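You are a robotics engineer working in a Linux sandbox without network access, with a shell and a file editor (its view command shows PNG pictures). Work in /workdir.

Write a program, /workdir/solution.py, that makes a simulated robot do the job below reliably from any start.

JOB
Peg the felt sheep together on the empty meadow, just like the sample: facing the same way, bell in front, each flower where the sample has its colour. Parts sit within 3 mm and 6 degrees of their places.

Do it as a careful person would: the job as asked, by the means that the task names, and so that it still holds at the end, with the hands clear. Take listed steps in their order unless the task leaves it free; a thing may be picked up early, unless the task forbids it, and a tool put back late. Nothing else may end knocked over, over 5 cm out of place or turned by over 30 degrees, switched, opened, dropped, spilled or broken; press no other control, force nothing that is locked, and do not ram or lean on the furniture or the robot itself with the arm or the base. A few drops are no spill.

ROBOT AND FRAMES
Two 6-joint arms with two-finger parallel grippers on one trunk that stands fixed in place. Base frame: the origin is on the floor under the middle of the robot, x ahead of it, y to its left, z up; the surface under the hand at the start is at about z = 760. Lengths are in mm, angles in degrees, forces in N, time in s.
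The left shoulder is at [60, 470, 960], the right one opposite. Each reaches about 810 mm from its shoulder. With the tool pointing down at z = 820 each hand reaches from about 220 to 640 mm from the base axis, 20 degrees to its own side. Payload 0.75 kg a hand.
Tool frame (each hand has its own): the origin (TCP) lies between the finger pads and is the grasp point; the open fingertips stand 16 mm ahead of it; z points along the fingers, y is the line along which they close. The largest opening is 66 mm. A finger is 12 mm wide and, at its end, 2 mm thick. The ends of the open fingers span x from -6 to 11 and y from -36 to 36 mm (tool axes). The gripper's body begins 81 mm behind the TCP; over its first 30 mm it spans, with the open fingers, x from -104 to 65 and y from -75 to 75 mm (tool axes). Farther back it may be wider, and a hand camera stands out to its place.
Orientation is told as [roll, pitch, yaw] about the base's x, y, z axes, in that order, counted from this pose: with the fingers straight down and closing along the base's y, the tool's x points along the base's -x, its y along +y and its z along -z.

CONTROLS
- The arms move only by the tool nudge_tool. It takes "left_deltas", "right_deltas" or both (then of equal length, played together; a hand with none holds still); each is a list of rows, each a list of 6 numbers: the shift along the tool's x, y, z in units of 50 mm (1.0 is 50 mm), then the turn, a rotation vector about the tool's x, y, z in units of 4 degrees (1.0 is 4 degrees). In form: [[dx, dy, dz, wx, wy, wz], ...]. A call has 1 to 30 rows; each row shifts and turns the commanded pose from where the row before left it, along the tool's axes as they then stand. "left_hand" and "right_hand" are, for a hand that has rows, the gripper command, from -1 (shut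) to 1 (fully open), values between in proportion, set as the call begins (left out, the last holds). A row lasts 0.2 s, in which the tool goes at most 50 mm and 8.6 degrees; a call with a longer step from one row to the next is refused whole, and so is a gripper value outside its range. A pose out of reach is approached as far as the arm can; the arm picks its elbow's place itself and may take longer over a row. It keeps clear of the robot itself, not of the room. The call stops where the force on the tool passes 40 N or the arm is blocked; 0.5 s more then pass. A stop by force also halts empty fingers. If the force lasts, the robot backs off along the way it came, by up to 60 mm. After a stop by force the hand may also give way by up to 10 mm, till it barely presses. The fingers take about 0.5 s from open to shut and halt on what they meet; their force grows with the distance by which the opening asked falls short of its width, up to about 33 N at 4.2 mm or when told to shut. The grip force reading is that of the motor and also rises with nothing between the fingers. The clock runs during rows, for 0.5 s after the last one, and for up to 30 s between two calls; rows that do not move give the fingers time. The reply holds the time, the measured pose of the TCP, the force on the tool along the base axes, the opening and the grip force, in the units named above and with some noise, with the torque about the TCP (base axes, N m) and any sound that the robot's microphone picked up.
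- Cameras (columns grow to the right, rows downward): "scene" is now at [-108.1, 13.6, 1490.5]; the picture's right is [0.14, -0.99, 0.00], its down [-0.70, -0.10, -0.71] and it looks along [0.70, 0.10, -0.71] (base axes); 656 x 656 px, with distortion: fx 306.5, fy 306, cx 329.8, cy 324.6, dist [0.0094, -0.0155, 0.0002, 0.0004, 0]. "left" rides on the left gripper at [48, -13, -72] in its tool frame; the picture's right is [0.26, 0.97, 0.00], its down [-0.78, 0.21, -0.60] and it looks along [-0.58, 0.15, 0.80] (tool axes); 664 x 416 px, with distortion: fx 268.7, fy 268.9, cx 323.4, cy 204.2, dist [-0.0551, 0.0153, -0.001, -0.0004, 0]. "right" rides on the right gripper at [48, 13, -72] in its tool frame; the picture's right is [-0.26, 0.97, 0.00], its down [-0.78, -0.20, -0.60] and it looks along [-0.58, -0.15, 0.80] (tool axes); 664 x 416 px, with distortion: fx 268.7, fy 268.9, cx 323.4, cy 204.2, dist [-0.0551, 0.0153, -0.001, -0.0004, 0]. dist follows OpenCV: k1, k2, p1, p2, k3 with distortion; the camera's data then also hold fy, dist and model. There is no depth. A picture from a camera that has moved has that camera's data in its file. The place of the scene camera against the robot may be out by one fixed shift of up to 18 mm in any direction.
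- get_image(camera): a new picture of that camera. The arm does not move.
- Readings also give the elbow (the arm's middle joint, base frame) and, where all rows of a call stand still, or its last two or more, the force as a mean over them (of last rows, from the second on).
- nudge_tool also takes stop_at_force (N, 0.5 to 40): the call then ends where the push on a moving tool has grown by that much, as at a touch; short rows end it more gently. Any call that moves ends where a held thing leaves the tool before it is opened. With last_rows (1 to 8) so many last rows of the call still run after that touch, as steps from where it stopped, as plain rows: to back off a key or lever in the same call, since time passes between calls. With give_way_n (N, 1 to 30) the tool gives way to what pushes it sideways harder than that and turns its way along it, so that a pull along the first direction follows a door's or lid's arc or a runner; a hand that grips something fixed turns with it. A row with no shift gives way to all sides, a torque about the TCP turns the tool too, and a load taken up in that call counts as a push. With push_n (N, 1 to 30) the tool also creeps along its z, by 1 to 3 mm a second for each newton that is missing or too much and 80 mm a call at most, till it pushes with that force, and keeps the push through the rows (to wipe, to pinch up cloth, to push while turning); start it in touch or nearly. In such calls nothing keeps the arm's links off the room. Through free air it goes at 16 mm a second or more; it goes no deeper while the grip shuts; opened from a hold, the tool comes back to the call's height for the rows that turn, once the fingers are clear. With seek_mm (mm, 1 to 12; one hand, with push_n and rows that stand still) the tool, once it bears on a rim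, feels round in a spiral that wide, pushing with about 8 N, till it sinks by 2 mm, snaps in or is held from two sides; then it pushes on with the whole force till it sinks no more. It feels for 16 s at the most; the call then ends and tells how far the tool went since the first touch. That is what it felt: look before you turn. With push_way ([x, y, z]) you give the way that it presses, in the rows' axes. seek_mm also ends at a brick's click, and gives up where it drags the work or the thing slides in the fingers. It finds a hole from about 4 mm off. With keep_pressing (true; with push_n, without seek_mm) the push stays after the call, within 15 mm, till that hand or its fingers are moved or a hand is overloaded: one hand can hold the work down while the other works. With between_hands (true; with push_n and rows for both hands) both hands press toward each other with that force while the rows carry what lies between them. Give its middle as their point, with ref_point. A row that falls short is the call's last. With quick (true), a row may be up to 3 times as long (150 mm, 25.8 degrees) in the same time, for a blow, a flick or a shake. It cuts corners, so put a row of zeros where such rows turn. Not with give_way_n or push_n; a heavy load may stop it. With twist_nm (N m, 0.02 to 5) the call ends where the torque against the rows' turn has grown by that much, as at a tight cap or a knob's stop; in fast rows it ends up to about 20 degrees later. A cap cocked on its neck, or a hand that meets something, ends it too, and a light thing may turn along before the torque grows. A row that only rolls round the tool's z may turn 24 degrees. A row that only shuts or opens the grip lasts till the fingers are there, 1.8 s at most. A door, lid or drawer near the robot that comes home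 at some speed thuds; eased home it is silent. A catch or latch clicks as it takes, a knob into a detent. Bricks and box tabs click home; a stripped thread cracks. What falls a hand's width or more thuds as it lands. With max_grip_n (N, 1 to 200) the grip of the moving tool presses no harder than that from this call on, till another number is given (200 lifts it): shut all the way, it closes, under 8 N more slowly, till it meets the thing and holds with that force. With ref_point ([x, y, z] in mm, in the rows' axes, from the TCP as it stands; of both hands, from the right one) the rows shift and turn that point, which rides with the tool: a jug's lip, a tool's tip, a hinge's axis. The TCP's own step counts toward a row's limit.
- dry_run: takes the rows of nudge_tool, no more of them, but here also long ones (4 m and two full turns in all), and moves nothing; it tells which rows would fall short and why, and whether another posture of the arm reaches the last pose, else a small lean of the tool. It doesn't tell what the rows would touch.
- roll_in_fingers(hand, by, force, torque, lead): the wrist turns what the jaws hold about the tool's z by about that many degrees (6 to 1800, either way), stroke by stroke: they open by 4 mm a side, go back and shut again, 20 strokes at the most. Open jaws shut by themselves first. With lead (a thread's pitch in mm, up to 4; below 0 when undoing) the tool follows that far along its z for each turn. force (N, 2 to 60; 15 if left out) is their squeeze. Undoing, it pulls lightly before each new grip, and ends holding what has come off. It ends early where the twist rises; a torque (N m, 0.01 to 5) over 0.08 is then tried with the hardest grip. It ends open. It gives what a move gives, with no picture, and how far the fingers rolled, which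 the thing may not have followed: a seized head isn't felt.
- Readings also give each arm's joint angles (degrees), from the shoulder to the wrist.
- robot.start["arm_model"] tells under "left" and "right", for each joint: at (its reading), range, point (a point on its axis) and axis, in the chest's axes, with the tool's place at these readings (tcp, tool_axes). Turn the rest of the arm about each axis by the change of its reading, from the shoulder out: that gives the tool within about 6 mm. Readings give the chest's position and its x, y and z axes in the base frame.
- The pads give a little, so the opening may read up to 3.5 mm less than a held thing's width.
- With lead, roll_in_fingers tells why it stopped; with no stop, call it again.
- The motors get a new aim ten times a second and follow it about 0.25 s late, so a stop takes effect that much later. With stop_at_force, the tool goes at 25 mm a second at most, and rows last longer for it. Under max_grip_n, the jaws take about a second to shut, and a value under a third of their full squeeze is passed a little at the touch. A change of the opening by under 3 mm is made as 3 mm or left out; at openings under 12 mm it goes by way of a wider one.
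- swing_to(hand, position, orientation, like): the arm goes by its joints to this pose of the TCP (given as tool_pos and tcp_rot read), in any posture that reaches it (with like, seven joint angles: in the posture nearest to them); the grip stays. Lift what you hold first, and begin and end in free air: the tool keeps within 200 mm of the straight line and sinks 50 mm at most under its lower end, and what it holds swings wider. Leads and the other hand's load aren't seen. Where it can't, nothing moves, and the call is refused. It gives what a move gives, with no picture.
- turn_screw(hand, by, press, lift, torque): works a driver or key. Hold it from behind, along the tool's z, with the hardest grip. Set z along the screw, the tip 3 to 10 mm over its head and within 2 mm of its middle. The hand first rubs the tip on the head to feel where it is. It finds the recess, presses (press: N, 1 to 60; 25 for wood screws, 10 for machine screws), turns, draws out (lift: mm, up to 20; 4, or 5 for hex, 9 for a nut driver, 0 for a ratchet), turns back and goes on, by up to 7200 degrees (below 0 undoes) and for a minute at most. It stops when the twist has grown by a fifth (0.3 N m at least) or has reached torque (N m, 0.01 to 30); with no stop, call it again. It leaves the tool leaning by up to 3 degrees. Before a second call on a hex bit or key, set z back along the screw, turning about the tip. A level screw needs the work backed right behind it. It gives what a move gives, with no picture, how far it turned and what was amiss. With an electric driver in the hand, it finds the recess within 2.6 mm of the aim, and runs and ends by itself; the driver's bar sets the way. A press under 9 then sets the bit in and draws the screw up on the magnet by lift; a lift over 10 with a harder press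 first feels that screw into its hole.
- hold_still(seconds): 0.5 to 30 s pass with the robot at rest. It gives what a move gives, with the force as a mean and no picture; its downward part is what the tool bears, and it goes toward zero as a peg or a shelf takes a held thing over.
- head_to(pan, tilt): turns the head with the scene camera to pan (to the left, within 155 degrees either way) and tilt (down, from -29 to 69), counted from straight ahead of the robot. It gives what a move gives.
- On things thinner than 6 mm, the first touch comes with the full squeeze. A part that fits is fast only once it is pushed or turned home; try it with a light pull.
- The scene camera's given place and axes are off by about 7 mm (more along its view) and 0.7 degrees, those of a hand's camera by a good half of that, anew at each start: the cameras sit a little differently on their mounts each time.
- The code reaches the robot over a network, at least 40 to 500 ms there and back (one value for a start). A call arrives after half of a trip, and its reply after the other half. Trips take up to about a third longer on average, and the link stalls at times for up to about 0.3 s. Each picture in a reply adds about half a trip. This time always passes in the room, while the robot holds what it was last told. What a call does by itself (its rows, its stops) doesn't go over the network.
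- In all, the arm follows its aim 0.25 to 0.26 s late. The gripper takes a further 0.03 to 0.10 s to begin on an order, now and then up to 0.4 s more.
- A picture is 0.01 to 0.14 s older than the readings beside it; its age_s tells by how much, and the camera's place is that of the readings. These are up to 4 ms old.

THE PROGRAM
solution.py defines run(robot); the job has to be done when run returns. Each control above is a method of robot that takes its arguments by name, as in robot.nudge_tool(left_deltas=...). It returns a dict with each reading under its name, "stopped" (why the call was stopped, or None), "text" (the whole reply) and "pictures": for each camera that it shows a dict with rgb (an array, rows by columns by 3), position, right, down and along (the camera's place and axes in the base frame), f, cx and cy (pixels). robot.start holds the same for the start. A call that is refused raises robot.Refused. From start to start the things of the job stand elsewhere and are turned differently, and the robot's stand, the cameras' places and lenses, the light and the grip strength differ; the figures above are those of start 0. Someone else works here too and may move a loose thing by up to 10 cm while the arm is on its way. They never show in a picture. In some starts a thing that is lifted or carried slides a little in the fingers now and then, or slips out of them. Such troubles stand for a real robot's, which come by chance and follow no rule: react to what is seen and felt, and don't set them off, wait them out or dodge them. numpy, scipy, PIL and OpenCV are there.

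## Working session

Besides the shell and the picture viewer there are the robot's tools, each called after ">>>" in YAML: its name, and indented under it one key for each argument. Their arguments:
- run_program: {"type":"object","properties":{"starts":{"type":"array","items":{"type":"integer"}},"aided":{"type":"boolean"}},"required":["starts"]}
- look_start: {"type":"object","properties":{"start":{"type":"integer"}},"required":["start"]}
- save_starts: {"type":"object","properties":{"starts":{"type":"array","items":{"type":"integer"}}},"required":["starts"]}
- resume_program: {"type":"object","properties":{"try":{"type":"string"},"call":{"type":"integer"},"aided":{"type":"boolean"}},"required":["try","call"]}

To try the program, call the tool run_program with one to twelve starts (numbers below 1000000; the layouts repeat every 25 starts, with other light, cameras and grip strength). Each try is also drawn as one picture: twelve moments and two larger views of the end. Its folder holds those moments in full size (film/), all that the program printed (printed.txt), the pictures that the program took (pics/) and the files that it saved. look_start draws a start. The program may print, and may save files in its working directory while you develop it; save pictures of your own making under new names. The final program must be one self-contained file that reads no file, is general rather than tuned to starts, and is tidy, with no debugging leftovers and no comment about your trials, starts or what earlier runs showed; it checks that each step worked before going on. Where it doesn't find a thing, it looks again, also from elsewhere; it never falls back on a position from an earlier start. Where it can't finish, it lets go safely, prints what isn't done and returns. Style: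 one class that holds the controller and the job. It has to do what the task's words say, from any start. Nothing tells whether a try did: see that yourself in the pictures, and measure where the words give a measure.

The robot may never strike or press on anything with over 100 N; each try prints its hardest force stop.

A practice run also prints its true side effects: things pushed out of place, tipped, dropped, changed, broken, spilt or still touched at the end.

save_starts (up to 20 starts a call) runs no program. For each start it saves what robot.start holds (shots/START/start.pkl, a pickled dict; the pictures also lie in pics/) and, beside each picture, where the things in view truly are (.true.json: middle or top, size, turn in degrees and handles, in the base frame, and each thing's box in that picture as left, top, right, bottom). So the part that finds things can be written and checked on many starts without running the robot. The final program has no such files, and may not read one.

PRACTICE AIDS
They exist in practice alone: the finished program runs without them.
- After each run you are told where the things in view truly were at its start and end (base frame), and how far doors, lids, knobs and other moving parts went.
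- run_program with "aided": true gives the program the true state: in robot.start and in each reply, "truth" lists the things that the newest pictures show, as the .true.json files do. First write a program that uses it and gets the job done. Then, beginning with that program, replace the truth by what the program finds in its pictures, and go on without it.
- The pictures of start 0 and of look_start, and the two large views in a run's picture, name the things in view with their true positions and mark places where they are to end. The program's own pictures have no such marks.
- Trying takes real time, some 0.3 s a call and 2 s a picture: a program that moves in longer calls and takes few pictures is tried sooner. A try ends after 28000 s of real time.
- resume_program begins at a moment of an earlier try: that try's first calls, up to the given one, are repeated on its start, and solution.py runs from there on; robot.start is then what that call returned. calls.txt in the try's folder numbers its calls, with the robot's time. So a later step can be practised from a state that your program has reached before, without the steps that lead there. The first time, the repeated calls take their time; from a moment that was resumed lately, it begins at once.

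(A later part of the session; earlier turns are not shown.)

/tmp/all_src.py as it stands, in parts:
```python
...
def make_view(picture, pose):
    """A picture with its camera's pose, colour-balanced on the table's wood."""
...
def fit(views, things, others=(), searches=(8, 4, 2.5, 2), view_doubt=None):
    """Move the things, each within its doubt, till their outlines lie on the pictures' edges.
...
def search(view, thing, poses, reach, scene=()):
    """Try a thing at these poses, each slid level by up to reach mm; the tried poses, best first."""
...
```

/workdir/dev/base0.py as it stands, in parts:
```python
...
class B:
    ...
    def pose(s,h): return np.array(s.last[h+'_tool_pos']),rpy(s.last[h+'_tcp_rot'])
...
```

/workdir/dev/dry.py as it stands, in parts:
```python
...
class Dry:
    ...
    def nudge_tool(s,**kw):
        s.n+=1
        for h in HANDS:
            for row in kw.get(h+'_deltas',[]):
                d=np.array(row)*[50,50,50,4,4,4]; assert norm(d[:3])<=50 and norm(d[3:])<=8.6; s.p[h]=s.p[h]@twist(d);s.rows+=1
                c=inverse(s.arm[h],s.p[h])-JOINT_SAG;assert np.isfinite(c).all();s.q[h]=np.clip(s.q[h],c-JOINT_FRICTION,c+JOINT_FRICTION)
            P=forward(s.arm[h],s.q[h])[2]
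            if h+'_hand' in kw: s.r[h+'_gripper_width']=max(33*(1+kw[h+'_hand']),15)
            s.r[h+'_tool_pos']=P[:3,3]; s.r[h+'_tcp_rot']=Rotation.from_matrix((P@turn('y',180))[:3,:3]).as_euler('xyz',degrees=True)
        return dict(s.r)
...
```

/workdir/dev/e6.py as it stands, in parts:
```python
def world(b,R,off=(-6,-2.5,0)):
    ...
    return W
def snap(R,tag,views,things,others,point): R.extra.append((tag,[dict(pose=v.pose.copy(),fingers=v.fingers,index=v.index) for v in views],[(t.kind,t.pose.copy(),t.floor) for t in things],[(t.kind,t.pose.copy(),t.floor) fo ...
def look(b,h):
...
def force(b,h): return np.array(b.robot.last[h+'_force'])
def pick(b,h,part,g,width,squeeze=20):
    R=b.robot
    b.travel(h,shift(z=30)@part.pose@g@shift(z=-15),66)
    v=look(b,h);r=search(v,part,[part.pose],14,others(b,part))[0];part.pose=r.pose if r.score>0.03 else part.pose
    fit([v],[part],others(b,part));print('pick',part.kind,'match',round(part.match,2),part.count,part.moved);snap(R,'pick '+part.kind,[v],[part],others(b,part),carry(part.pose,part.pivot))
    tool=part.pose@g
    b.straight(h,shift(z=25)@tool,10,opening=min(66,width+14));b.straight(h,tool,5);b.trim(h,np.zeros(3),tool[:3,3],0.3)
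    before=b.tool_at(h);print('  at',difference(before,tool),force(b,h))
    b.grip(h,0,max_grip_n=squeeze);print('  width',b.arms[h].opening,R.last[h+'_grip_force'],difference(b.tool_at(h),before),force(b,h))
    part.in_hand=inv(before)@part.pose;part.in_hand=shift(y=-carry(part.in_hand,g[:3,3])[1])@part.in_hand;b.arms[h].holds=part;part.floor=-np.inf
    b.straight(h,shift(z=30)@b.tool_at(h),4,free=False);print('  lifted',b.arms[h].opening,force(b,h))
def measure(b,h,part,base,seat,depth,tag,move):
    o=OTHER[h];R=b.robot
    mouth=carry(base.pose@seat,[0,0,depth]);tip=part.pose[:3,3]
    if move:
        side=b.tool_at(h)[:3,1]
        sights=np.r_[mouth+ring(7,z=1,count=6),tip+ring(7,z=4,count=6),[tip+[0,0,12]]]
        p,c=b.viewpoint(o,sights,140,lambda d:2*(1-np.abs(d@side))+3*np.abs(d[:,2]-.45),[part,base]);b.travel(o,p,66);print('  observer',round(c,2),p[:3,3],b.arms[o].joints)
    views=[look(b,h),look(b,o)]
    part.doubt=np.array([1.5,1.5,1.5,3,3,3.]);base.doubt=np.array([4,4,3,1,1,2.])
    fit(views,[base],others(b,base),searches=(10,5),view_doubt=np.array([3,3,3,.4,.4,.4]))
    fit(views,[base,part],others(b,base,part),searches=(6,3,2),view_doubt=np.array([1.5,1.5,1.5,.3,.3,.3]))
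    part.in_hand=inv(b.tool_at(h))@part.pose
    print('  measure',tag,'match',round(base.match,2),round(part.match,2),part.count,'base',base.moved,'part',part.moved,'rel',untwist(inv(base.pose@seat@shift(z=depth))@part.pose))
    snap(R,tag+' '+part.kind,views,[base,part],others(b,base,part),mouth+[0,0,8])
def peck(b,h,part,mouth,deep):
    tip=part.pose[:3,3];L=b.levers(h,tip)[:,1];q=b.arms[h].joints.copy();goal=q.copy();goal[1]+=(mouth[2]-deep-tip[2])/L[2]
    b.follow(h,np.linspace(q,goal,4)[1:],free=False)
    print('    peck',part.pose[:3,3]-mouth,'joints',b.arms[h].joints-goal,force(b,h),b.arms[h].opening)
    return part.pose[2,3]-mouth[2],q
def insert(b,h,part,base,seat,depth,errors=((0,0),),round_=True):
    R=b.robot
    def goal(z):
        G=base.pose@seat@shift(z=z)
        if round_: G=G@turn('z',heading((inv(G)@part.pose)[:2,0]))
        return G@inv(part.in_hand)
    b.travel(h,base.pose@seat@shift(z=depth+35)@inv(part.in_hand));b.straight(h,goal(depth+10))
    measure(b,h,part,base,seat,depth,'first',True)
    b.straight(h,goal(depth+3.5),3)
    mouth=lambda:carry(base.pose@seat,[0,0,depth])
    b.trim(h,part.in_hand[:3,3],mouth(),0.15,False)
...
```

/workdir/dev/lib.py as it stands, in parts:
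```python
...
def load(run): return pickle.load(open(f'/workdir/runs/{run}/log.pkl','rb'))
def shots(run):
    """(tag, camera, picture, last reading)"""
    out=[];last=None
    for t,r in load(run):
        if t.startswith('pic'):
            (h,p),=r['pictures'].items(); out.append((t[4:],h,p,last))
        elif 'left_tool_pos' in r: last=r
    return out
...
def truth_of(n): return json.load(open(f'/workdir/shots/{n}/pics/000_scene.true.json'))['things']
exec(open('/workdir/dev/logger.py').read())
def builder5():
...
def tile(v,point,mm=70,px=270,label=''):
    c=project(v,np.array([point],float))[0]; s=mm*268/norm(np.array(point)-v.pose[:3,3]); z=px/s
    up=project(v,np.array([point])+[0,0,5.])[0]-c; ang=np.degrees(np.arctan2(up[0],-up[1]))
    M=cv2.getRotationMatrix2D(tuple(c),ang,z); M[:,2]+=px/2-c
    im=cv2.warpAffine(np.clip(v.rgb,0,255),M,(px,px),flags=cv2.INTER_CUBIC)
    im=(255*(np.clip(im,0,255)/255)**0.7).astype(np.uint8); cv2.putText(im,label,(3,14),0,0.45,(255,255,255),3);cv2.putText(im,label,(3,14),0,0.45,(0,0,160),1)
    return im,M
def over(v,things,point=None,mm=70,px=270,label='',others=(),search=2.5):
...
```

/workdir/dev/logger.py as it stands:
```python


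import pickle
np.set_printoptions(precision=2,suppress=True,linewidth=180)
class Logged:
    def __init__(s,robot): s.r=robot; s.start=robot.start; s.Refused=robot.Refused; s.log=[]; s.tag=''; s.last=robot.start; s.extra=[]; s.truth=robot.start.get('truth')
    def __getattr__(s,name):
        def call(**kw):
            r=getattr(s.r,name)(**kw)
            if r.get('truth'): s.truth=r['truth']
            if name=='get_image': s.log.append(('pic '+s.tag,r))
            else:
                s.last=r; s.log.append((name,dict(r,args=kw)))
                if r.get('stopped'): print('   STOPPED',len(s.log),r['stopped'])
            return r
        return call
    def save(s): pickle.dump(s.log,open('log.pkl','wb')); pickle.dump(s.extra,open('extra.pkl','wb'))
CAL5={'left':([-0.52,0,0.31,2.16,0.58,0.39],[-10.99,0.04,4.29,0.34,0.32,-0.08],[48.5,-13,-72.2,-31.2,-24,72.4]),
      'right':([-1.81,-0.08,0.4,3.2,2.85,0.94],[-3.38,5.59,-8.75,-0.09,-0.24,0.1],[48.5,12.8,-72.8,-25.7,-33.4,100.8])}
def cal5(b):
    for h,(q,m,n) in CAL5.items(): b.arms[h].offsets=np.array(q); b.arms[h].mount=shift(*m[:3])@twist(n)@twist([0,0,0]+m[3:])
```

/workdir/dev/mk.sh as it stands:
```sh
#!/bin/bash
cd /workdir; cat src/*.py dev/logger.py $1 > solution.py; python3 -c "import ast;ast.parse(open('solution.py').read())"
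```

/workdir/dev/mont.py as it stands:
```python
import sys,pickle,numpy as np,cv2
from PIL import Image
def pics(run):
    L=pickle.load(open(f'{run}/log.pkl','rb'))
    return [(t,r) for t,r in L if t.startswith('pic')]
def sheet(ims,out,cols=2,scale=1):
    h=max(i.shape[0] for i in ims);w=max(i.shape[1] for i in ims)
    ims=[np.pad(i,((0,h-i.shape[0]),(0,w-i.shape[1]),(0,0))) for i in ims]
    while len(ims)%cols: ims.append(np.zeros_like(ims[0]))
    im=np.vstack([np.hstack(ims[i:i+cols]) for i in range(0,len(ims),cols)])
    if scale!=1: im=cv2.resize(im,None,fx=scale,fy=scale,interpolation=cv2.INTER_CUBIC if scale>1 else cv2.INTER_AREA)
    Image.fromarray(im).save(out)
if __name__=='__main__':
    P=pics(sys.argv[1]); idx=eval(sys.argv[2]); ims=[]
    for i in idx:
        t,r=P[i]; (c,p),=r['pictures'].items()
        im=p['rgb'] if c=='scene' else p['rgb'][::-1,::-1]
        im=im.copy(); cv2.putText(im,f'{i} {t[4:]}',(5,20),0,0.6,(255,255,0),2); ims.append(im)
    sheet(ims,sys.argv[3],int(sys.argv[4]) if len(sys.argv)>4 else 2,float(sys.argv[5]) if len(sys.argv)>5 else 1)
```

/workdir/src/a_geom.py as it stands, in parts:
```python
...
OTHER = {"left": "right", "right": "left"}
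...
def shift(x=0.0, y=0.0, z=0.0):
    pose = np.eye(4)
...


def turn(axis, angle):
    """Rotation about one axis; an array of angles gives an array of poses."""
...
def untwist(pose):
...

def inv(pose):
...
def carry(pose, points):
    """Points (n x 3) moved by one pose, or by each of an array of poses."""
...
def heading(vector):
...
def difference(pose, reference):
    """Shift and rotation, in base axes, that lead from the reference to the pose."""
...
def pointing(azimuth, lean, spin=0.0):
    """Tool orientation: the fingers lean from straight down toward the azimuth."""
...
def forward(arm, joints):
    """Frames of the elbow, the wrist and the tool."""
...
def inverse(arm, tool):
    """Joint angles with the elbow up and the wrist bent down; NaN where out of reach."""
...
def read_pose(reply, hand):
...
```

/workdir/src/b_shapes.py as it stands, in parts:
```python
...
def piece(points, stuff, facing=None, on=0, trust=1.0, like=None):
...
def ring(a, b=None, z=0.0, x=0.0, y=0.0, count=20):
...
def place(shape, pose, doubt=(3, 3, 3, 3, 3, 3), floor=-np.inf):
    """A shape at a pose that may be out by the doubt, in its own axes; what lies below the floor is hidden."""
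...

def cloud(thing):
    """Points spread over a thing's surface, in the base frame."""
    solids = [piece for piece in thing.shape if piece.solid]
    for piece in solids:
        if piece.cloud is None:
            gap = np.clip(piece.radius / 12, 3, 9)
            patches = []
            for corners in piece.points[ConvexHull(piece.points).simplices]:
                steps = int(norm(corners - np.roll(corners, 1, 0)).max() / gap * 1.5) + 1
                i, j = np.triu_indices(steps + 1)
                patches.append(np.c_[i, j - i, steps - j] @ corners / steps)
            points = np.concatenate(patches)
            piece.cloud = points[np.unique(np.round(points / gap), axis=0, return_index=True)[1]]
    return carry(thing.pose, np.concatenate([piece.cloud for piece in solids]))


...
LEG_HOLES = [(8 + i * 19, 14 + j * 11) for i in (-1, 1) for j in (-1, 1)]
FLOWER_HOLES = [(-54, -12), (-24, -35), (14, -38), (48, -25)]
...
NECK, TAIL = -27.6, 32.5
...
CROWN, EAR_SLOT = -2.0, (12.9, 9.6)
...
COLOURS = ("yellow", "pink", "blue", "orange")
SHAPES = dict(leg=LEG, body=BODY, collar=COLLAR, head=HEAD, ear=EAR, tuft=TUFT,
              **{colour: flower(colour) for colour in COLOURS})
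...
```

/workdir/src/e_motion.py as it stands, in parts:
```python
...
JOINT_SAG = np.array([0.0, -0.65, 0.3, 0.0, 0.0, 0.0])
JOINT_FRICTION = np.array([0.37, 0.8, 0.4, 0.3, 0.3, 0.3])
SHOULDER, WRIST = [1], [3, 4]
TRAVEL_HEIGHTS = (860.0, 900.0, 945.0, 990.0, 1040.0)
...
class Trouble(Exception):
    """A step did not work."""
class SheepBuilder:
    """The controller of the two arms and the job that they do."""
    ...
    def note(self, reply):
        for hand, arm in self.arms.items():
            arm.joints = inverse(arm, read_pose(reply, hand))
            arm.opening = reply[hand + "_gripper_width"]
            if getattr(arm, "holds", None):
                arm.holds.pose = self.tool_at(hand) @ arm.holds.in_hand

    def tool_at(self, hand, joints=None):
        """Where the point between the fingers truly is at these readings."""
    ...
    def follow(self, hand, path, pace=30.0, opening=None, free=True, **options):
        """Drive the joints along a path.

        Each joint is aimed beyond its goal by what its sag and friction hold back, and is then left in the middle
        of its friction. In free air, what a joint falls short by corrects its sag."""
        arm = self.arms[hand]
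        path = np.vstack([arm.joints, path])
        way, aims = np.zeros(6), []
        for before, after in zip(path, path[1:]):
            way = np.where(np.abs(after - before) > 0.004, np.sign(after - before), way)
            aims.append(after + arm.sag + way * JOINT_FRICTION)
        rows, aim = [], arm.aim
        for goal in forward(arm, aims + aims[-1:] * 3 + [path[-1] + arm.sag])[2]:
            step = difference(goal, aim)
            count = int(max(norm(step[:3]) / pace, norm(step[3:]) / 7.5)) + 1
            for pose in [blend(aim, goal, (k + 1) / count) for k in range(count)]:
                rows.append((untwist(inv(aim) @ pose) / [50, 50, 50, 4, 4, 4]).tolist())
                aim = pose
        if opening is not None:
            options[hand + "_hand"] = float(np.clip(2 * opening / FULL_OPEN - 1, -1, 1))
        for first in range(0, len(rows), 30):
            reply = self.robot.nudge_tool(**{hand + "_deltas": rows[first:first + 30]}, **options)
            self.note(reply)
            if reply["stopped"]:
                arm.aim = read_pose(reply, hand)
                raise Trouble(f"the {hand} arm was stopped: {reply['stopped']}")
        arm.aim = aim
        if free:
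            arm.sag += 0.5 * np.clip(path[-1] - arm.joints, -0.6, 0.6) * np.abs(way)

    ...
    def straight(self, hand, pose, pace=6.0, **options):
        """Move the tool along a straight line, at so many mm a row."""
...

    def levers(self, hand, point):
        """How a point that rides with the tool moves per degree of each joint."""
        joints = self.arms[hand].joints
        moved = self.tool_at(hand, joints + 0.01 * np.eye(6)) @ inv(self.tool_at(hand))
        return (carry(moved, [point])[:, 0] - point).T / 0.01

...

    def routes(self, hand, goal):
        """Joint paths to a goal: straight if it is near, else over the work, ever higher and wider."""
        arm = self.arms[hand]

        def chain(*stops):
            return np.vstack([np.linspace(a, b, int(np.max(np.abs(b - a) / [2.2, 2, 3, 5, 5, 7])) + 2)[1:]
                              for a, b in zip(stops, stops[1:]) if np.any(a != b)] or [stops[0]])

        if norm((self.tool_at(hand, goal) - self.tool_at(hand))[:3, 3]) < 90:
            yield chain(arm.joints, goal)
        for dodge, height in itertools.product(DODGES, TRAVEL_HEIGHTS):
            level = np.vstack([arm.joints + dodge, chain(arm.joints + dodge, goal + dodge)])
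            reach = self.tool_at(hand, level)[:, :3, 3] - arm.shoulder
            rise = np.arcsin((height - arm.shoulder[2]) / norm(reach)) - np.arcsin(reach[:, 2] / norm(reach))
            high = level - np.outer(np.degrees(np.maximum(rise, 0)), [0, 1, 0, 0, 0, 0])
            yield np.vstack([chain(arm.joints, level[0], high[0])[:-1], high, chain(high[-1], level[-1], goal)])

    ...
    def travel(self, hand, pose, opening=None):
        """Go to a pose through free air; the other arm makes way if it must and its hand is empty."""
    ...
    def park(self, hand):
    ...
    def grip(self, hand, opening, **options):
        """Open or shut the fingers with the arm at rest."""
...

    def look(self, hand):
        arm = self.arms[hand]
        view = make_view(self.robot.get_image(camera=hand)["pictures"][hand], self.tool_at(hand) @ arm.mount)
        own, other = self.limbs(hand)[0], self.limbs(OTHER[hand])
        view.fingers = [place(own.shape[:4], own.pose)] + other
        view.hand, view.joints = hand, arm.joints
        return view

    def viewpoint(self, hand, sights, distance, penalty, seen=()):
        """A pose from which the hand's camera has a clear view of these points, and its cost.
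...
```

```bash
cd /workdir; python3 - <<'E'
p='/workdir/src/a_geom.py';s=open(p).read()
s+='''

def read_joints(arm, reply, hand):
    """The joint angles that agree best with the rounded readings of both the joints and the tool."""
    joints = np.delete(reply[hand + "_joint angles"], 2)
    here, *moved = forward(arm, joints + np.r_[np.zeros((1, 6)), 0.01 * np.eye(6)])[2]
    weights = np.array([1, 1, 1, 0.7, 0.7, 0.7])
    rows = np.array([difference(pose, here) * weights / 0.01 for pose in moved]).T
    return joints + np.linalg.solve(rows.T @ rows + 2 * np.eye(6),
                                    rows.T @ (difference(read_pose(reply, hand), here) * weights))
'''
open(p,'w').write(s)
p='/workdir/src/b_shapes.py';s=open(p).read()
s=s.replace('''def cloud(thing):''','''def squashed(shape, middle, axis, factor):
    """A shape pressed flatter along an axis."""
    return [piece(old.points + np.outer((old.points - middle) @ axis, axis) * (factor - 1),
                  old.stuff, old.facing, old.on, old.trust, old.like) for old in shape]


def cloud(thing):''')
open(p,'w').write(s)
p='/workdir/src/e_motion.py';s=open(p).read()
s=s.replace("arm.joints = inverse(arm, read_pose(reply, hand))","arm.joints = read_joints(arm, reply, hand)")
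s=s.replace("JOINT_FRICTION = np.array([0.37, 0.8, 0.4, 0.3, 0.3, 0.3])","JOINT_FRICTION = np.array([0.37, 0.8, 0.4, 0.12, 0.12, 0.15])")
s=s.replace("SHOULDER, WRIST = [1], [3, 4]","FINE_JOINTS = [1, 3, 4]")
s=s.replace("arm.sag += 0.5 * np.clip(path[-1] - arm.joints, -0.6, 0.6) * np.abs(way)","arm.sag += np.clip(path[-1] - arm.joints, -0.8, 0.8) * (0.6 if np.ptp(path, axis=0).max() > 3 else\n                                                                    [0.8, 0.5, 0.8, 0.3, 0.3, 0.3])")
a=s.index('    def levers(self');b=s.index('    def routes(self')
s=s[:a]+'''    def edge(self, hand, point, targets, **options):
        """Lead a point of the tool through nearby targets by the shoulder and the wrist alone.

        The other joints stay stuck in their friction, so they add no error."""
        joints, path = self.arms[hand].joints, []
        for target in targets:
            for _ in range(2):
                here, *moved = carry(self.tool_at(hand, joints + np.r_[np.zeros((1, 6)), 0.01 * np.eye(6)[FINE_JOINTS]]),
                                     [point])[:, 0]
                joints = joints + np.linalg.solve((moved - here).T / 0.01, target - here) @ np.eye(6)[FINE_JOINTS]
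            path.append(joints)
        self.follow(hand, path, **options)

'''+s[b:]
open(p,'w').write(s)
p='/workdir/dev/logger.py';s=open(p).read()
s=s.replace("class Logged:",'''def plain(t): return dict(pose=t.pose.copy(),floor=t.floor,shape=t.shape,kind=getattr(t,'kind',''))
def snap(R,tag,views,things,others,point): R.extra.append((tag,[dict(pose=v.pose.copy(),fingers=[plain(f) for f in v.fingers],index=v.index) for v in views],[plain(t) for t in things],[plain(t) for t in others],np.array(point)))
class Logged:''')
open(p,'w').write(s)
E
cat >> dev/lib.py <<'E'
def snaps(run):
    S=shots(run);out=[]
    def th(d): t=place(d['shape'],d['pose'],floor=d['floor']);t.kind=d['kind'];return t
    for e in pickle.load(open(f'/workdir/runs/{run}/extra.pkl','rb')):
        tag,vs,things,others,point=e;V=[]
        for d in vs:
            v=make_view(S[d['index']][2],d['pose']);v.fingers=[th(f) for f in d['fingers']];v.index=d['index'];V.append(v)
        out.append(Record(tag=tag,views=V,things=[th(t) for t in things],others=[th(t) for t in others],point=point))
    return out
def snapsheet(S,out='v_a.png',cols=6,mm=70,px=270,raw=False):
    sheet([tile(v,s.point,mm,px,f'{v.index} {s.tag}')[0] if raw else over(v,s.things,s.point,mm,px,f'{v.index} {s.tag}',s.others) for s in S for v in s.views],out,cols)
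E
python3 - <<'E'
s=open('/workdir/dev/e6.py').read()
a=s.index('def snap(');b=s.index('def look(');c=s.index('def pick(')
s=s[:a]+s[b:c]+'''def pick(b,h,part,g,width,squeeze=20):
    R=b.robot
    b.travel(h,shift(z=35)@part.pose@g@shift(z=-20),66)
    v=look(b,h);r=search(v,part,[part.pose],14,others(b,part))[0];part.pose=r.pose if r.score>0.03 else part.pose
    fit([v],[part],others(b,part));print('pick',part.kind,'match',round(part.match,2),part.count,part.moved,b.arms[h].joints);snap(R,'pick '+part.kind,[v],[part],others(b,part),carry(part.pose,part.pivot))
    tool=part.pose@g
    b.straight(h,shift(z=28)@tool,8,opening=min(66,width+14));b.straight(h,shift(z=4)@tool,5);print('  near',difference(b.tool_at(h),shift(z=4)@tool));b.edge(h,np.zeros(3),[tool[:3,3]])
    before=b.tool_at(h);print('  at',difference(before,tool),force(b,h))
    for s in np.atleast_1d(squeeze):
        b.grip(h,0,max_grip_n=float(s));print('  width',s,b.arms[h].opening,R.last[h+'_grip_force'],difference(b.tool_at(h),before),force(b,h))
    part.in_hand=inv(before)@part.pose;part.in_hand=shift(y=-carry(part.in_hand,g[:3,3])[1])@part.in_hand;b.arms[h].holds=part;part.floor=-np.inf
    if b.arms[h].opening<width-2.5: part.shape=squashed(part.shape,g[:3,3],g[:3,1],(b.arms[h].opening+1)/width)
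    part.width=width
    b.straight(h,shift(z=30)@b.tool_at(h),4,free=False);print('  lifted',b.arms[h].opening,force(b,h))
def measure(b,h,part,base,seat,depth,tag,move,tip=(0,0,0)):
    o=OTHER[h];R=b.robot
    mouth=carry(base[0].pose@seat@shift(z=depth),tip);t=carry(part.pose,tip)
    if move:
        side=b.tool_at(h)[:3,1]
        sights=np.r_[mouth+ring(7,z=1,count=6),t+ring(7,z=4,count=6),[t+[0,0,12]]]
        p,c=b.viewpoint(o,sights,140,lambda d:2*(1-np.abs(d@side))+3*np.abs(d[:,2]-.4),[part]+base)
        if p is None: print('  no viewpoint')
        else: b.travel(o,p,66);print('  observer',round(c,2),p[:3,3],b.arms[o].joints)
    views=[look(b,h),look(b,o)]
    part.doubt=np.array([1.5,1.5,1.5,4,4,4.]);whole=place([q for t in base for q in moved(t.shape,inv(base[0].pose)@t.pose,base,t)],base[0].pose,[4,4,3,1,1,2.]);whole.kind='base';p0=whole.pose
    fit(views,[whole],others(b,*base),searches=(10,5),view_doubt=np.array([3,3,3,.4,.4,.4]))
    fit(views,[whole,part],others(b,part,*base),searches=(8,5,3,2),view_doubt=np.array([1.5,1.5,1.5,.3,.3,.3]))
    for t in base: t.pose=whole.pose@inv(p0)@t.pose
    if b.arms[h].holds: part.in_hand=inv(b.tool_at(h))@part.pose
    print('  measure',tag,'match',round(whole.match,2),whole.count,round(part.match,2),part.count,'base',untwist(inv(p0)@whole.pose),'part',part.moved,'rel',untwist(inv(base[0].pose@seat@shift(z=depth))@part.pose))
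    snap(R,tag+' '+part.kind,views,[whole,part],others(b,part,*base),mouth+[0,0,8])
def moved(shape,pose,base,t):
    k=sum(len(x.shape) for x in base[:base.index(t)])
    return [piece(np.maximum(carry(pose,q.points),[-999,-999,20 if t.kind=='leg' else -999]),q.stuff,None if q.solid else pose[:3,:3]@q.facing,q.on+k,q.trust,q.like) for q in shape]
def insert(b,h,part,base,seat,depth,round_=False,tip=(0,0,0),deep=3.5):
    R=b.robot;tip=np.array(tip,float)
    def goal(z):
        G=base[0].pose@seat@shift(z=z)
        if round_: G=G@turn('z',heading((inv(G)@part.pose)[:2,0]))
        return G@inv(part.in_hand)
    b.travel(h,base[0].pose@seat@shift(z=depth+35)@inv(part.in_hand));b.straight(h,goal(depth+9))
    measure(b,h,part,base,seat,depth,'first',True,tip)
    at=lambda z:carry(base[0].pose@seat@shift(z=depth+z),tip);now=lambda:carry(part.pose,tip)-at(0)
    ok=False
    for k in range(12):
        if k%4==0:
            b.straight(h,goal(depth+4),3);measure(b,h,part,base,seat,depth,'hover',False,tip)
        b.edge(h,carry(part.in_hand,tip),[at(2)]);e=now()
        b.edge(h,carry(part.in_hand,tip),[at(1),at(-1),at(-deep)],free=False);print('    hover',e,'peck',now(),force(b,h),b.arms[h].opening)
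        if now()[2]<-deep+1.5: ok=True;break
    measure(b,h,part,base,seat,depth,'pecked',False,tip)
    if not ok: raise Trouble('not in')
    b.edge(h,carry(part.in_hand,tip),[at(z) for z in np.linspace(-deep-1,-depth-1,6)],free=False);print('  home',now(),force(b,h),b.arms[h].opening)
    b.arms[h].holds=None;b.grip(h,min(66,part.width+10));part.shape=SHAPES[part.kind]
    b.straight(h,shift(z=25)@b.tool_at(h)@shift(z=-15),6,free=False)
    part.pose=base[0].pose@seat@turn('z',heading((inv(base[0].pose@seat)@part.pose)[:2,0])*round_);part.floor=carry(base[0].pose@seat,[0,0,depth+2])[2] if part.kind in('leg','ear','tuft')+COLOURS else -np.inf
    measure(b,h,part,base,seat,depth,'left',False,tip)
def run(robot):
    R=Logged(robot); b=SheepBuilder(R); cal5(b); W=world(b,R); M=W['meadow'][0]
    try:
        b.park('left');h='right'
        for leg,k in zip([W['leg'][i] for i in(3,2,1,0)],(1,3,0,2)):
            pick(b,h,leg,shift(z=46)@pointing(60+92,15),11)
            insert(b,h,leg,[M],shift(*LEG_HOLES[k],6),14,True)
        pick(b,h,W['yellow'][0],shift(z=39)@pointing(120,15),22,(3,5,8))
        insert(b,h,W['yellow'][0],[M],shift(*FLOWER_HOLES[0],7),13,True)
        B=W['body'][0];C=W['collar'][0];H=W['head'][0]
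        pick(b,h,B,shift(0,0,27)@pointing(180,10),55,(5,10,20))
        b.travel(h,shift(430,-120,900)@pointing(90,10)@turn('y',0))
        for az in(0,):
            p,c=b.viewpoint('left',B.pose[:3,3]+ring(20,count=6),140,lambda d:3*np.abs(d[:,2]+.4),[B])
            if p is not None: b.travel('left',p,66);v=look(b,'left');snap(R,'under',[v],[B],[],B.pose[:3,3])
        b.park('left')
        insert(b,h,B,[M]+W['leg'],shift(8,14,51),11,deep=5)
        pick(b,h,C,shift(0,0,17.5)@pointing(35,10)@shift(z=0),30,(5,10))
        insert(b,h,C,[B],shift(NECK,0,45.5),25,deep=5)
        pick(b,h,H,shift(4,0,20)@pointing(180,10),36,(5,10,15))
        insert(b,h,H,[B,C],shift(NECK-10,0,54),16.5,tip=(10,0,0),deep=4)
        h='left';b.park('right')
        for t,base,seat,d in((W['tuft'][0],[B],shift(TAIL,0,31),11.5),(W['tuft'][1],[H],shift(CROWN,0,22.5),12)):
            t.pose=shift(*t.pose[:3,3]);pick(b,h,t,shift(z=26)@pointing(-55,15),19.5,(3,6));insert(b,h,t,base,seat@turn('z',92),d,True)
        b.park('left');b.park('right')
    except Trouble as e: print('TROUBLE',e)
    finally: R.save()
'''
open('/workdir/dev/e7.py','w').write(s)
s=open('/workdir/dev/dry.py').read()
s=s.replace("            P=forward(s.arm[h],s.q[h])[2]","            P=forward(s.arm[h],s.q[h])[2];s.r[h+'_joint angles']=np.insert(s.q[h],2,0)")
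s=s.replace("max(33*(1+kw[h+'_hand']),15)","max(33*(1+kw[h+'_hand']),20)")
open('/workdir/dev/dry.py','w').write(s)
E
dev/mk.sh dev/e7.py; time python3 dev/dry.py 5 | grep -E "TROUBLE|observer|pick|viewp|calls .* rows"
```

```text
pick leg match 0.0 45 [0. 0. 0. 0. 0. 0.] [62.94 24.87 94.82 -3.61 42.14  0.45]
  observer 1.34 [337.05  52.69 844.23] [ 68.7   27.76 103.63 -60.63  36.55  57.68]
pick leg match 0.0 45 [0. 0. 0. 0. 0. 0.] [67.64 22.21 99.28 -5.4  40.43  6.29]
  observer 1.28 [316.32 -12.62 844.23] [ 75.47  40.96  78.58 -49.04  57.68  59.6 ]
pick leg match 0.0 45 [0. 0. 0. 0. 0. 0.] [64.95 30.7  84.77 -4.27 46.39  2.79]
  observer 1.34 [314.99  53.52 844.23] [ 71.53  26.58 105.81 -61.24  37.83  60.87]
pick leg match 0.0 45 [0. 0. 0. 0. 0. 0.] [69.47 27.99 89.49 -5.89 44.51  8.28]
  observer 1.28 [294.33 -11.86 844.23] [ 77.9   39.92  80.59 -49.11  58.55  62.1 ]
pick yellow match 0.0 62 [0. 0. 0. 0. 0. 0.] [ 64.28   7.48 123.89 -17.39  33.86  44.07]
  observer 1.25 [408.85  93.15 847.  ] [  32.97   30.78  104.79   77.19   42.   -120.13]
pick body match 0.0 168 [0. 0. 0. 0. 0. 0.] [ 30.7   35.48  80.28   7.27  57.25 -70.97]
  observer 1.67 [305.99   6.75 886.23] [ 76.06  33.22  83.89 -47.92  59.73  57.97]
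pick collar match 0.0 113 [0. 0. 0. 0. 0. 0.] [ 39.59  20.17 109.45   4.14  38.7  -35.3 ]
TROUBLE the right arm cannot reach
calls 117 rows 1304 pics 56
real	0m8.030s
user	0m9.113s
sys	0m0.465s
```

```bash
cd /workdir; sed -i 's/shift(0,0,17.5)@pointing(35,10)/shift(0,0,18)@pointing(145,5)/' dev/e7.py; dev/mk.sh dev/e7.py; time python3 dev/dry.py 5 | grep -E "TROUBLE|observer|pick|viewp|calls .* rows" | tail -10
```

```text
  observer 1.25 [408.85  93.15 847.  ] [  32.97   30.78  104.79   77.19   42.   -120.13]
pick body match 0.0 168 [0. 0. 0. 0. 0. 0.] [ 30.7   35.48  80.28   7.27  57.25 -70.97]
  observer 1.67 [305.99   6.75 886.23] [ 76.06  33.22  83.89 -47.92  59.73  57.97]
pick collar match 0.0 111 [0. 0. 0. 0. 0. 0.] [  40.47   26.22   98.36    0.68   56.05 -141.4 ]
  observer 2.33 [306.95  34.33 945.73] [ 75.07  23.75  87.64 -45.86  63.17  52.69]
pick head match 0.0 175 [0. 0. 0. 0. 0. 0.] [ 56.6   10.64 124.22 -17.11  43.31 101.62]
  observer 1.65 [294.19 -65.28 935.02] [ 79.05  43.04  56.17 -42.79  74.78 127.02]
pick tuft match 0.0 56 [0. 0. 0. 0. 0. 0.] [ 42.76  24.64 100.63   2.95  39.31 -16.65]
TROUBLE the left arm cannot reach
calls 155 rows 1720 pics 74
real	0m11.633s
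user	0m12.918s
sys	0m0.520s
```

```bash
cd /workdir; sed -i 's/shift(z=26)@pointing(-55,15)/shift(z=23)@pointing(-55,35)/' dev/e7.py; dev/mk.sh dev/e7.py; time python3 dev/dry.py 5 | grep -E "TROUBLE|observer|pick|viewp|calls .* rows" | tail -5
```

```text
pick tuft match 0.0 77 [0. 0. 0. 0. 0. 0.] [ 40.29  19.47 118.48  46.54  10.99 -61.07]
  observer 1.65 [ 320.76 -144.46  913.27] [ 69.45  10.37 115.54 -54.67  46.61  60.05]
pick tuft match 0.0 77 [0. 0. 0. 0. 0. 0.] [ 62.49  14.85 126.58 -51.32   4.7   54.37]
  observer 1.88 [314.67 -72.41 937.8 ] [ 77.84  19.93 101.94 -64.44  57.88  68.75]
calls 186 rows 2091 pics 91
real	0m15.497s
user	0m16.788s
sys	0m0.735s
```

>>> run_program:
  starts: [5]
  aided: true

```text
start 5: the program ran to its end; ended at 606 s after 292 calls; force stops 0; side effects: none; picture: runs/011_start5/film.png
truly, at the start (base frame, mm): green meadow base middle [412.0, -42.0, 770.0], turned -92.0 degrees; black sheep leg middle [267.0, 3.0, 792.0], turned -92.0 degrees; black sheep leg middle [307.0, 2.0, 792.0], turned -92.0 degrees; black sheep leg middle [266.0, -35.0, 792.0], turned -92.0 degrees; black sheep leg middle [305.0, -36.0, 792.0], turned -92.0 degrees; yellow felt flower middle [262.0, -157.0, 785.0], turned -92.0 degrees; pink felt flower middle [263.0, -115.0, 785.0], turned -92.0 degrees; blue felt flower middle [302.0, -158.0, 785.0], turned -92.0 degrees; orange felt flower middle [303.0, -116.0, 785.0], turned -92.0 degrees; woolly sheep body middle [494.0, -195.0, 796.0], turned -86.0 degrees; red bell collar middle [387.0, -197.0, 764.0], turned 32.0 degrees; black sheep head middle [284.0, -226.0, 777.0], turned 142.0 degrees; black sheep ear middle [444.0, 101.0, 764.0], turned -64.0 degrees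; black sheep ear middle [322.0, 159.0, 764.0], turned 24.0 degrees; cream wool tuft middle [410.0, 144.0, 774.0], turned 94.0 degrees; cream wool tuft middle [287.0, 89.0, 774.0], turned -75.0 degrees
truly, at the end (base frame, mm): green meadow base middle [416.0, -40.0, 770.0], turned -91.0 degrees; black sheep leg middle [418.0, -67.0, 794.0], turned -88.0 degrees; black sheep leg middle [419.0, -30.0, 794.0], turned -88.0 degrees; yellow felt flower middle [405.0, 14.0, 787.0], turned -90.0 degrees; pink felt flower middle [263.0, -114.0, 785.0], turned -92.0 degrees; blue felt flower middle [301.0, -157.0, 785.0], turned -92.0 degrees; orange felt flower middle [303.0, -115.0, 785.0], turned -92.0 degrees; woolly sheep body middle [430.0, -49.0, 846.0], turned -91.0 degrees; red bell collar middle [340.0, -215.0, 764.0], turned 33.0 degrees; black sheep head middle [430.0, -10.0, 882.0], turned -91.0 degrees; black sheep ear middle [444.0, 101.0, 764.0], turned -64.0 degrees; black sheep ear middle [322.0, 159.0, 764.0], turned 24.0 degrees; cream wool tuft middle [428.0, -83.0, 857.0], turned 99.0 degrees; cream wool tuft middle [431.0, -7.0, 900.0], turned -75.0 degrees; punch cap middle [539.0, 373.0, 775.0], turned -85.0 degrees; wooden holder handle middle [563.0, 401.0, 773.0], turned -90.0 degrees
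-0.11  0.11] [ 39.99  18.92 119.    47.22  10.67 -61.49]
  near [ 3.76  0.48  0.63 -0.35 -0.25  0.46]
  at [ 0.13 -0.1   0.63 -0.18  0.3  -0.61] [ 0.2 -0.3 -0.3]
  width 3 18.9 1.2 [-0.65 -0.32  0.2  -0.13  0.15 -0.1 ] [ 1.1 -0.8 -0.2]
  width 6 18.3 5.9 [ 0.61  0.12  0.27  0.04 -0.16  0.12] [ 1.2 -0.6  0. ]
  lifted 18.3 [ 0.6 -0.2 -0.3]
  observer 1.69 [ 376.76 -162.5   865.33] [ 29.68  27.91  98.95  41.92  61.47 -37.29]
  measure first match 0.9 146 0.75 133 base [ 1.34  0.19 -0.63 -0.22  0.25  0.44] part [ 0.01  0.08  0.21  1.4   2.31 -0.12] rel [-0.18  4.86  6.18  1.61  1.92 -0.27]
  measure hover match 0.87 143 0.72 135 base [ 0.28  0.6  -0.25 -0.03  0.08 -0.68] part [ 0.58 -0.29 -0.41 -0.41  0.52 -0.19] rel [-0.25 -1.02  4.34 -0.59  0.29  0.  ]
    hover [ 0.03 -0.18  1.86] peck [ 0.9  -0.48 -2.55] [ 1.2 -3.6 -0.3] 18.3
  measure pecked match 0.86 123 0.5 119 base [-1.36  0.1   0.85 -0.11  0.02  0.42] part [-0.69  0.46  0.29  0.49 -0.17  0.06] rel [-0.16 -1.18 -3.09  0.25 -0.09 -0.25]
  home [ 0.48 -1.25 -3.36] [-0.4  0.5  0.9] 18.3
  measure left match 0.85 119 0.76 48 base [ 1.23  0.33 -0.65  0.2   0.52  0.41] part [-0.18 -0.32 -0.37 -0.01  0.2   0.29] rel [ -0.64   1.21 -10.93  -0.52   0.42  -0.47]
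pick tuft match 0.8 76 [-0.08 -0.3  -0.26  0.04  0.15  0.22] [ 62.52  14.45 126.81 -50.99   4.68  53.81]
  near [-0.12 -0.5   0.53  0.06  0.27 -0.1 ]
  at [ 0.36  1.19 -0.7   1.9  -1.7  -3.71] [ 0.3 -1.2 -1.8]
  width 3 18.0 2.3 [ 0.2   0.11  0.2  -0.06  0.02  0.06] [ 0.8 -1.2 -0.1]
  width 6 17.7 6.1 [ 1.62  0.3   0.75 -0.12 -0.39  0.31] [ 0.  -0.5 -0.2]
  lifted 17.7 [0.  0.6 0.9]
  observer 1.53 [344.74 -56.84 901.39] [ 43.82  19.81 110.63  74.64  33.88 -30.38]
  measure first match 0.88 276 0.75 129 base [ 1.45  0.62 -0.63  0.82 -0.34  0.72] part [-1.86  3.74 -1.4   0.6   3.22 -0.31] rel [-3.55  5.73  6.75  1.4   4.16  0.85]
  measure hover match 0.91 235 0.79 129 base [ 0.83 -0.17  0.09 -0.22 -0.82  0.18] part [-0.01  0.31 -0.2  -2.19 -0.71  0.8 ] rel [ 1.55 -0.01  5.47 -1.56 -1.1   1.92]
    hover [-0.54  0.61  2.19] peck [-0.79  0.32 -5.35] [ 0.4  0.9 -0.1] 17.7
  measure pecked match 0.83 266 0.69 99 base [-0.82 -0.61 -0.31  0.27  0.63 -0.09] part [-0.46  0.24 -0.53  0.32 -1.07  0.34] rel [-0.26  0.4  -5.55 -1.54 -0.63  3.01]
  home [ 1.05 -1.88 -8.32] [ 0.4 -0.9  1.9] 17.4
  measure left match 0.92 168 0.81 101 base [ 1.74  0.2  -0.2  -0.74 -0.74  0.93] part [ 0.56  0.9   0.59 -0.2   0.51  0.01] rel [ -0.03   2.3  -11.15   0.48  -0.28   2.12]
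```

```bash
cd /workdir; sed -n '/^pick yellow/,/^pick tuft/p' runs/011_start5/printed.txt | cut -c1-200; grep -E "hover \[|home" runs/011_start5/printed.txt | head -12; python3 - <<'E'
exec(open('/workdir/dev/lib.py').read())
S=snaps('011_start5');print([(i,s.tag) for i,s in enumerate(S)][24:])
snapsheet([s for s in S if s.tag in('under','hover body','left body','pick collar','hover collar','hover head','left head','hover tuft','hover yellow','pick head','pecked head')],mm=100)
E
```

```text
pick yellow match 0.95 63 [ 0.06  0.1   0.99  0.3   0.07 -0.7 ] [ 64.44   7.2  123.99 -17.92  33.88  44.4 ]
  near [ 0.14  0.83  1.23  0.16 -0.29  0.18]
  at [ 0.49 -0.19  0.43 -0.35 -0.36  0.54] [-0.1  0.3 -0.6]
  width 3 18.3 1.6 [ 0.25 -0.09  0.31  0.06  0.03 -0.14] [0.7 1.  0.3]
  width 5 16.5 4.3 [ 0.43 -0.13  0.3   0.06 -0.1  -0.3 ] [-0.8  1.   0.2]
  width 8 14.1 5.6 [-0.67  0.69  0.1   0.25  0.26  0.09] [ 0.2  0.6 -0.1]
  lifted 14.1 [0.3 0.  0.6]
  observer 1.47 [432.29  87.68 843.32] [  30.39   40.28   87.71   62.01   57.21 -115.5 ]
  measure first match 0.9 303 0.95 97 base [-0.54 -0.11  0.    0.24  0.07  0.13] part [-0.16  0.07 -0.46  0.64  0.9  -0.14] rel [ 0.58 -1.05  4.24  0.19  0.65 -0.4 ]
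  measure hover match 0.89 275 0.9 99 base [-0.03  0.4   0.26 -0.02  0.12  0.05] part [-0.07  0.13 -0.51 -0.49 -0.24  0.71] rel [-1.3   1.25  2.76 -0.18 -0.15  0.44]
    hover [0.63 0.25 0.09] peck [-1.    0.06 -1.3 ] [-0.7 -1.5 -0.3] 14.1
    hover [-1.08 -1.06  3.07] peck [ 0.57  0.31 -2.32] [ 1.3  2.1 -0.4] 14.1
  measure pecked match 0.91 274 0.89 93 base [-0.   -0.24 -0.15 -0.24 -0.23 -0.2 ] part [-0.    0.01 -0.26 -0.24  0.62 -1.4 ] rel [-0.41  0.47 -2.27 -0.44  0.35 -0.58]
  home [ -0.47   0.32 -12.25] [1.  1.7 0. ] 14.1
  measure left match 0.82 282 0.94 126 base [ 0.    0.23  0.05 -0.02  0.17 -0.1 ] part [ 0.43 -0.27 -0.27  1.49 -1.32  1.28] rel [  0.84  -0.13 -13.47   1.5   -1.5    0.88]
pick body match 0.97 167 [ 1.63 -0.49  1.24 -0.03 -0.53 -0.85] [ 30.25  35.32  80.53   7.79  57.14 -71.39]
  near [-1.15  1.03  0.58  0.15  0.12  0.05]
  at [-0.69  0.23 -0.32 -0.16  0.08  0.15] [-1.8 -1.2 -0.6]
  width 5 55.2 6.0 [ 1.46  0.73  0.6   0.16 -0.39  0.08] [0.5 0.9 0.6]
  width 10 54.9 8.9 [ 1.8   0.16  0.52 -0.05 -0.48  0.24] [ 0.4 -0.2 -0.4]
  width 20 54.6 21.1 [ 1.3   0.32  0.75  0.04 -0.31  0.15] [-0.2  1.2 -0.8]
  lifted 54.6 [ 2.9  0.7 -0.5]
  observer 1.41 [339.99  -5.58 851.84] [ 76.27  42.62  81.17 -65.01  59.39  70.72]
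  measure first match 0.79 327 0.64 353 base [ 0.08 -0.24 -0.57  0.03 -0.34  0.05] part [ 0.73 -0.28 -0.2   0.05 -0.74  0.06] rel [ 1.4  -0.17  9.08 -0.01 -0.26 -0.13]
  measure hover match 0.81 311 0.64 353 base [ 0.17 -0.29 -0.53 -0.05 -0.02 -0.11] part [ 0.02 -0.11 -0.02 -0.17 -0.    0.04] rel [ 0.9  -0.89  4.75 -0.31 -0.21  0.08]
    hover [0.73 1.12 3.12] peck [-0.04  0.   -0.77] [-1.9 -1.1 -0.7] 54.6
    hover [-1.22 -1.24 -0.57] peck [-0.26 -0.77 -4.68] [-1.7 -0.3 -0.5] 54.6
  measure pecked match 0.83 273 0.68 351 base [ 0.05  0.37  0.21  0.2  -0.09  0.02] part [-0.07  0.13 -0.06  0.2   0.03 -0.04] rel [ 0.71 -0.17 -5.02 -0.68 -0.51 -0.06]
  home [-0.42  0.57 -8.69] [-1.6 -2.6  0.6] 54.6
  measure left match 0.83 268 0.69 319 base [-0.16 -0.2   0.44 -0.09  0.37 -0.08] part [ 1.74 -0.72  1.87 -0.31 -0.63 -0.16] rel [ 1.77 -0.71 -9.48 -0.22 -1.   -0.08]
pick collar match 0.99 111 [ 0.11 -0.4   0.32 -0.01  0.2  -0.21] [  40.18   25.87   99.02    0.89   55.39 -141.61]
  near [-0.32  0.7   1.69  0.26 -0.01 -0.23]
  at [-0.25 -0.16  1.53 -0.01  0.04 -0.09] [-1.  -0.4  0.6]
  width 5 0.0 6.9 [ 1.21  0.34  0.33  0.03 -0.31  0.14] [-1.5 -0.4 -0.6]
  width 10 0.0 7.8 [ 1.3   0.43  0.54  0.03 -0.3   0.14] [-0.4 -0.7 -0.1]
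  lifted 0.0 [-1.2  0.  -0.2]
  observer 1.73 [340.56  20.88 909.9 ] [ 75.02  31.72  87.59 -62.9   60.29  66.31]
  measure first match 0.77 217 0.0 61 base [-1.61 -0.43  0.28 -0.61  1.24  0.53] part [0. 0. 0. 0. 0. 0.] rel [ 0.56  0.34  4.09  0.57 -1.59 -0.82]
  measure hover match 0.78 214 0.0 63 base [-0.16  0.21  0.61 -0.08  0.35  0.04] part [0. 0. 0. 0. 0. 0.] rel [ 1.14 -0.37  3.18 -0.21 -0.46 -0.33]
    hover [ 0.21  0.55 -0.78] peck [-0.42  0.18 -4.79] [2.5 3.2 2.6] 0.0
  measure pecked match 0.76 201 0.0 56 base [-0.44 -0.02 -1.14 -0.25  0.02 -0.05] part [0. 0. 0. 0. 0. 0.] rel [ 0.29 -0.6  -3.67 -0.37 -0.64 -0.29]
  home [ 1.18  8.61 -5.29] [ 0.6  4.2 12.2] 0.0
  measure left match 0.8 207 0.11 163 base [-0.7  -0.81  1.48  0.57 -0.43 -0.19] part [-0.38 -2.19 -0.18  1.1  -0.6  -0.7 ] rel [  0.7   -0.95 -26.44   0.52  -0.17  -0.51]
pick head match 0.95 177 [-0.42  0.06  0.    0.62  0.1  -0.14] [ 56.59   9.54 125.   -16.81  43.09 101.  ]
  near [ 0.18 -1.45  0.65 -0.1   0.12 -0.16]
  at [0.09 0.08 0.46 0.32 0.22 0.07] [-1.1  0.5 -0.5]
  width 5 35.4 5.1 [ 0.37  0.93  0.29  0.18 -0.15  0.05] [-0.1  0.7 -1. ]
  width 10 35.1 8.8 [ 0.13  0.45  0.41  0.03 -0.09  0.02] [-0.4 -1.1 -0.3]
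  width 15 34.8 12.9 [ 0.07  1.27  0.39  0.28 -0.08 -0.1 ] [-0.7  0.4 -0.3]
  lifted 34.8 [0.7 0.3 0.6]
  observer 1.34 [297.35 -62.03 933.37] [ 78.87  42.83  57.51 -43.    73.81 127.4 ]
  measure first match 0.54 289 0.86 262 base [ 0.12  0.33 -2.08 -0.18 -0.87 -1.33] part [-0.12  0.26 -1.4   0.74  0.45  0.36] rel [-0.2  -1.42  4.42  0.84  0.99  1.62]
  measure hover match 0.53 291 0.84 262 base [ 0.3   0.14  0.65  0.07 -0.17  0.32] part [-0.01  0.01 -0.04 -0.02 -0.05  0.07] rel [-0.07  1.3   1.78  0.16 -0.04 -0.16]
    hover [-0.3   0.07  2.65] peck [ 0.4   0.71 -4.29] [2.9 3.1 1.2] 34.8
  measure pecked match 0.54 282 0.84 259 base [ 0.57  0.25 -0.9  -0.05  0.01  1.82] part [ 0.16 -0.02  0.15  0.13  0.01 -0.07] rel [-1.21  1.43 -3.29 -0.21 -0.37 -2.01]
  home [  0.58   0.65 -16.9 ] [2.1 3.1 2.3] 34.8
  measure left match 0.61 218 0.94 282 base [-0.26 -0.41  0.62  0.51  0.15 -0.87] part [-1.09  0.7   0.15  1.5  -0.68 -1.52] rel [ -0.77   1.57 -17.13   1.    -0.83  -0.64]
pick tuft match 0.75 75 [ 0.2  -0.26 -0.8  -0.08 -0.11  0.11] [ 39.99  18.92 119.    47.22  10.67 -61.49]
    hover [ 0.19 -0.12  0.13] peck [-0.98 -0.55 -1.77] [ 0.7  0.3 -0.6] 9.6
    hover [ 0.32 -1.14  1.91] peck [ 0.09 -0.85 -2.31] [-1.2 -1.3 -0.8] 9.6
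  home [ -1.22   0.32 -12.2 ] [-0.6 -1.4 -0.1] 9.6
    hover [0.12 0.03 2.26] peck [ 0.37  0.4  -1.89] [ 0.1  0.  -1.1] 9.6
    hover [-1.23 -0.95  2.56] peck [ 1.02  1.11 -1.15] [ 1.1  0.1 -0.4] 9.6
    hover [-0.31  0.08  2.9 ] peck [-0.55 -0.51 -4.84] [-1.7 -1.  -0.5] 9.6
  home [ -0.23   0.24 -13.33] [-0.8 -1.6  0.5] 9.6
    hover [-1.47 -0.26 -0.31] peck [-0.33  0.1  -1.09] [ 0.3 -0.1 -0.3] 9.6
    hover [0.35 1.9  5.39] peck [-0.24 -0.69 -4.16] [-0.4  0.3 -0.8] 9.6
  home [  0.55   0.88 -13.09] [-0.1 -0.5  0.1] 9.6
    hover [1.08 0.66 3.69] peck [ 0.51  1.31 -1.24] [-0.1  0.7  0.2] 9.6
    hover [-0.63 -0.07  2.49] peck [ 0.59  0.93 -1.65] [0.9 0.7 0.7] 9.6
[(24, 'left yellow'), (25, 'pick body'), (26, 'under'), (27, 'first body'), (28, 'hover body'), (29, 'pecked body'), (30, 'left body'), (31, 'pick collar'), (32, 'first collar'), (33, 'hover collar'), (34, 'pecked collar'), (35, 'left collar'), (36, 'pick head'), (37, 'first head'), (38, 'hover head'), (39, 'pecked head'), (40, 'left head'), (41, 'pick tuft'), (42, 'first tuft'), (43, 'hover tuft'), (44, 'pecked tuft'), (45, 'left tuft'), (46, 'pick tuft'), (47, 'first tuft'), (48, 'hover tuft'), (49, 'pecked tuft'), (50, 'left tuft')]
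```

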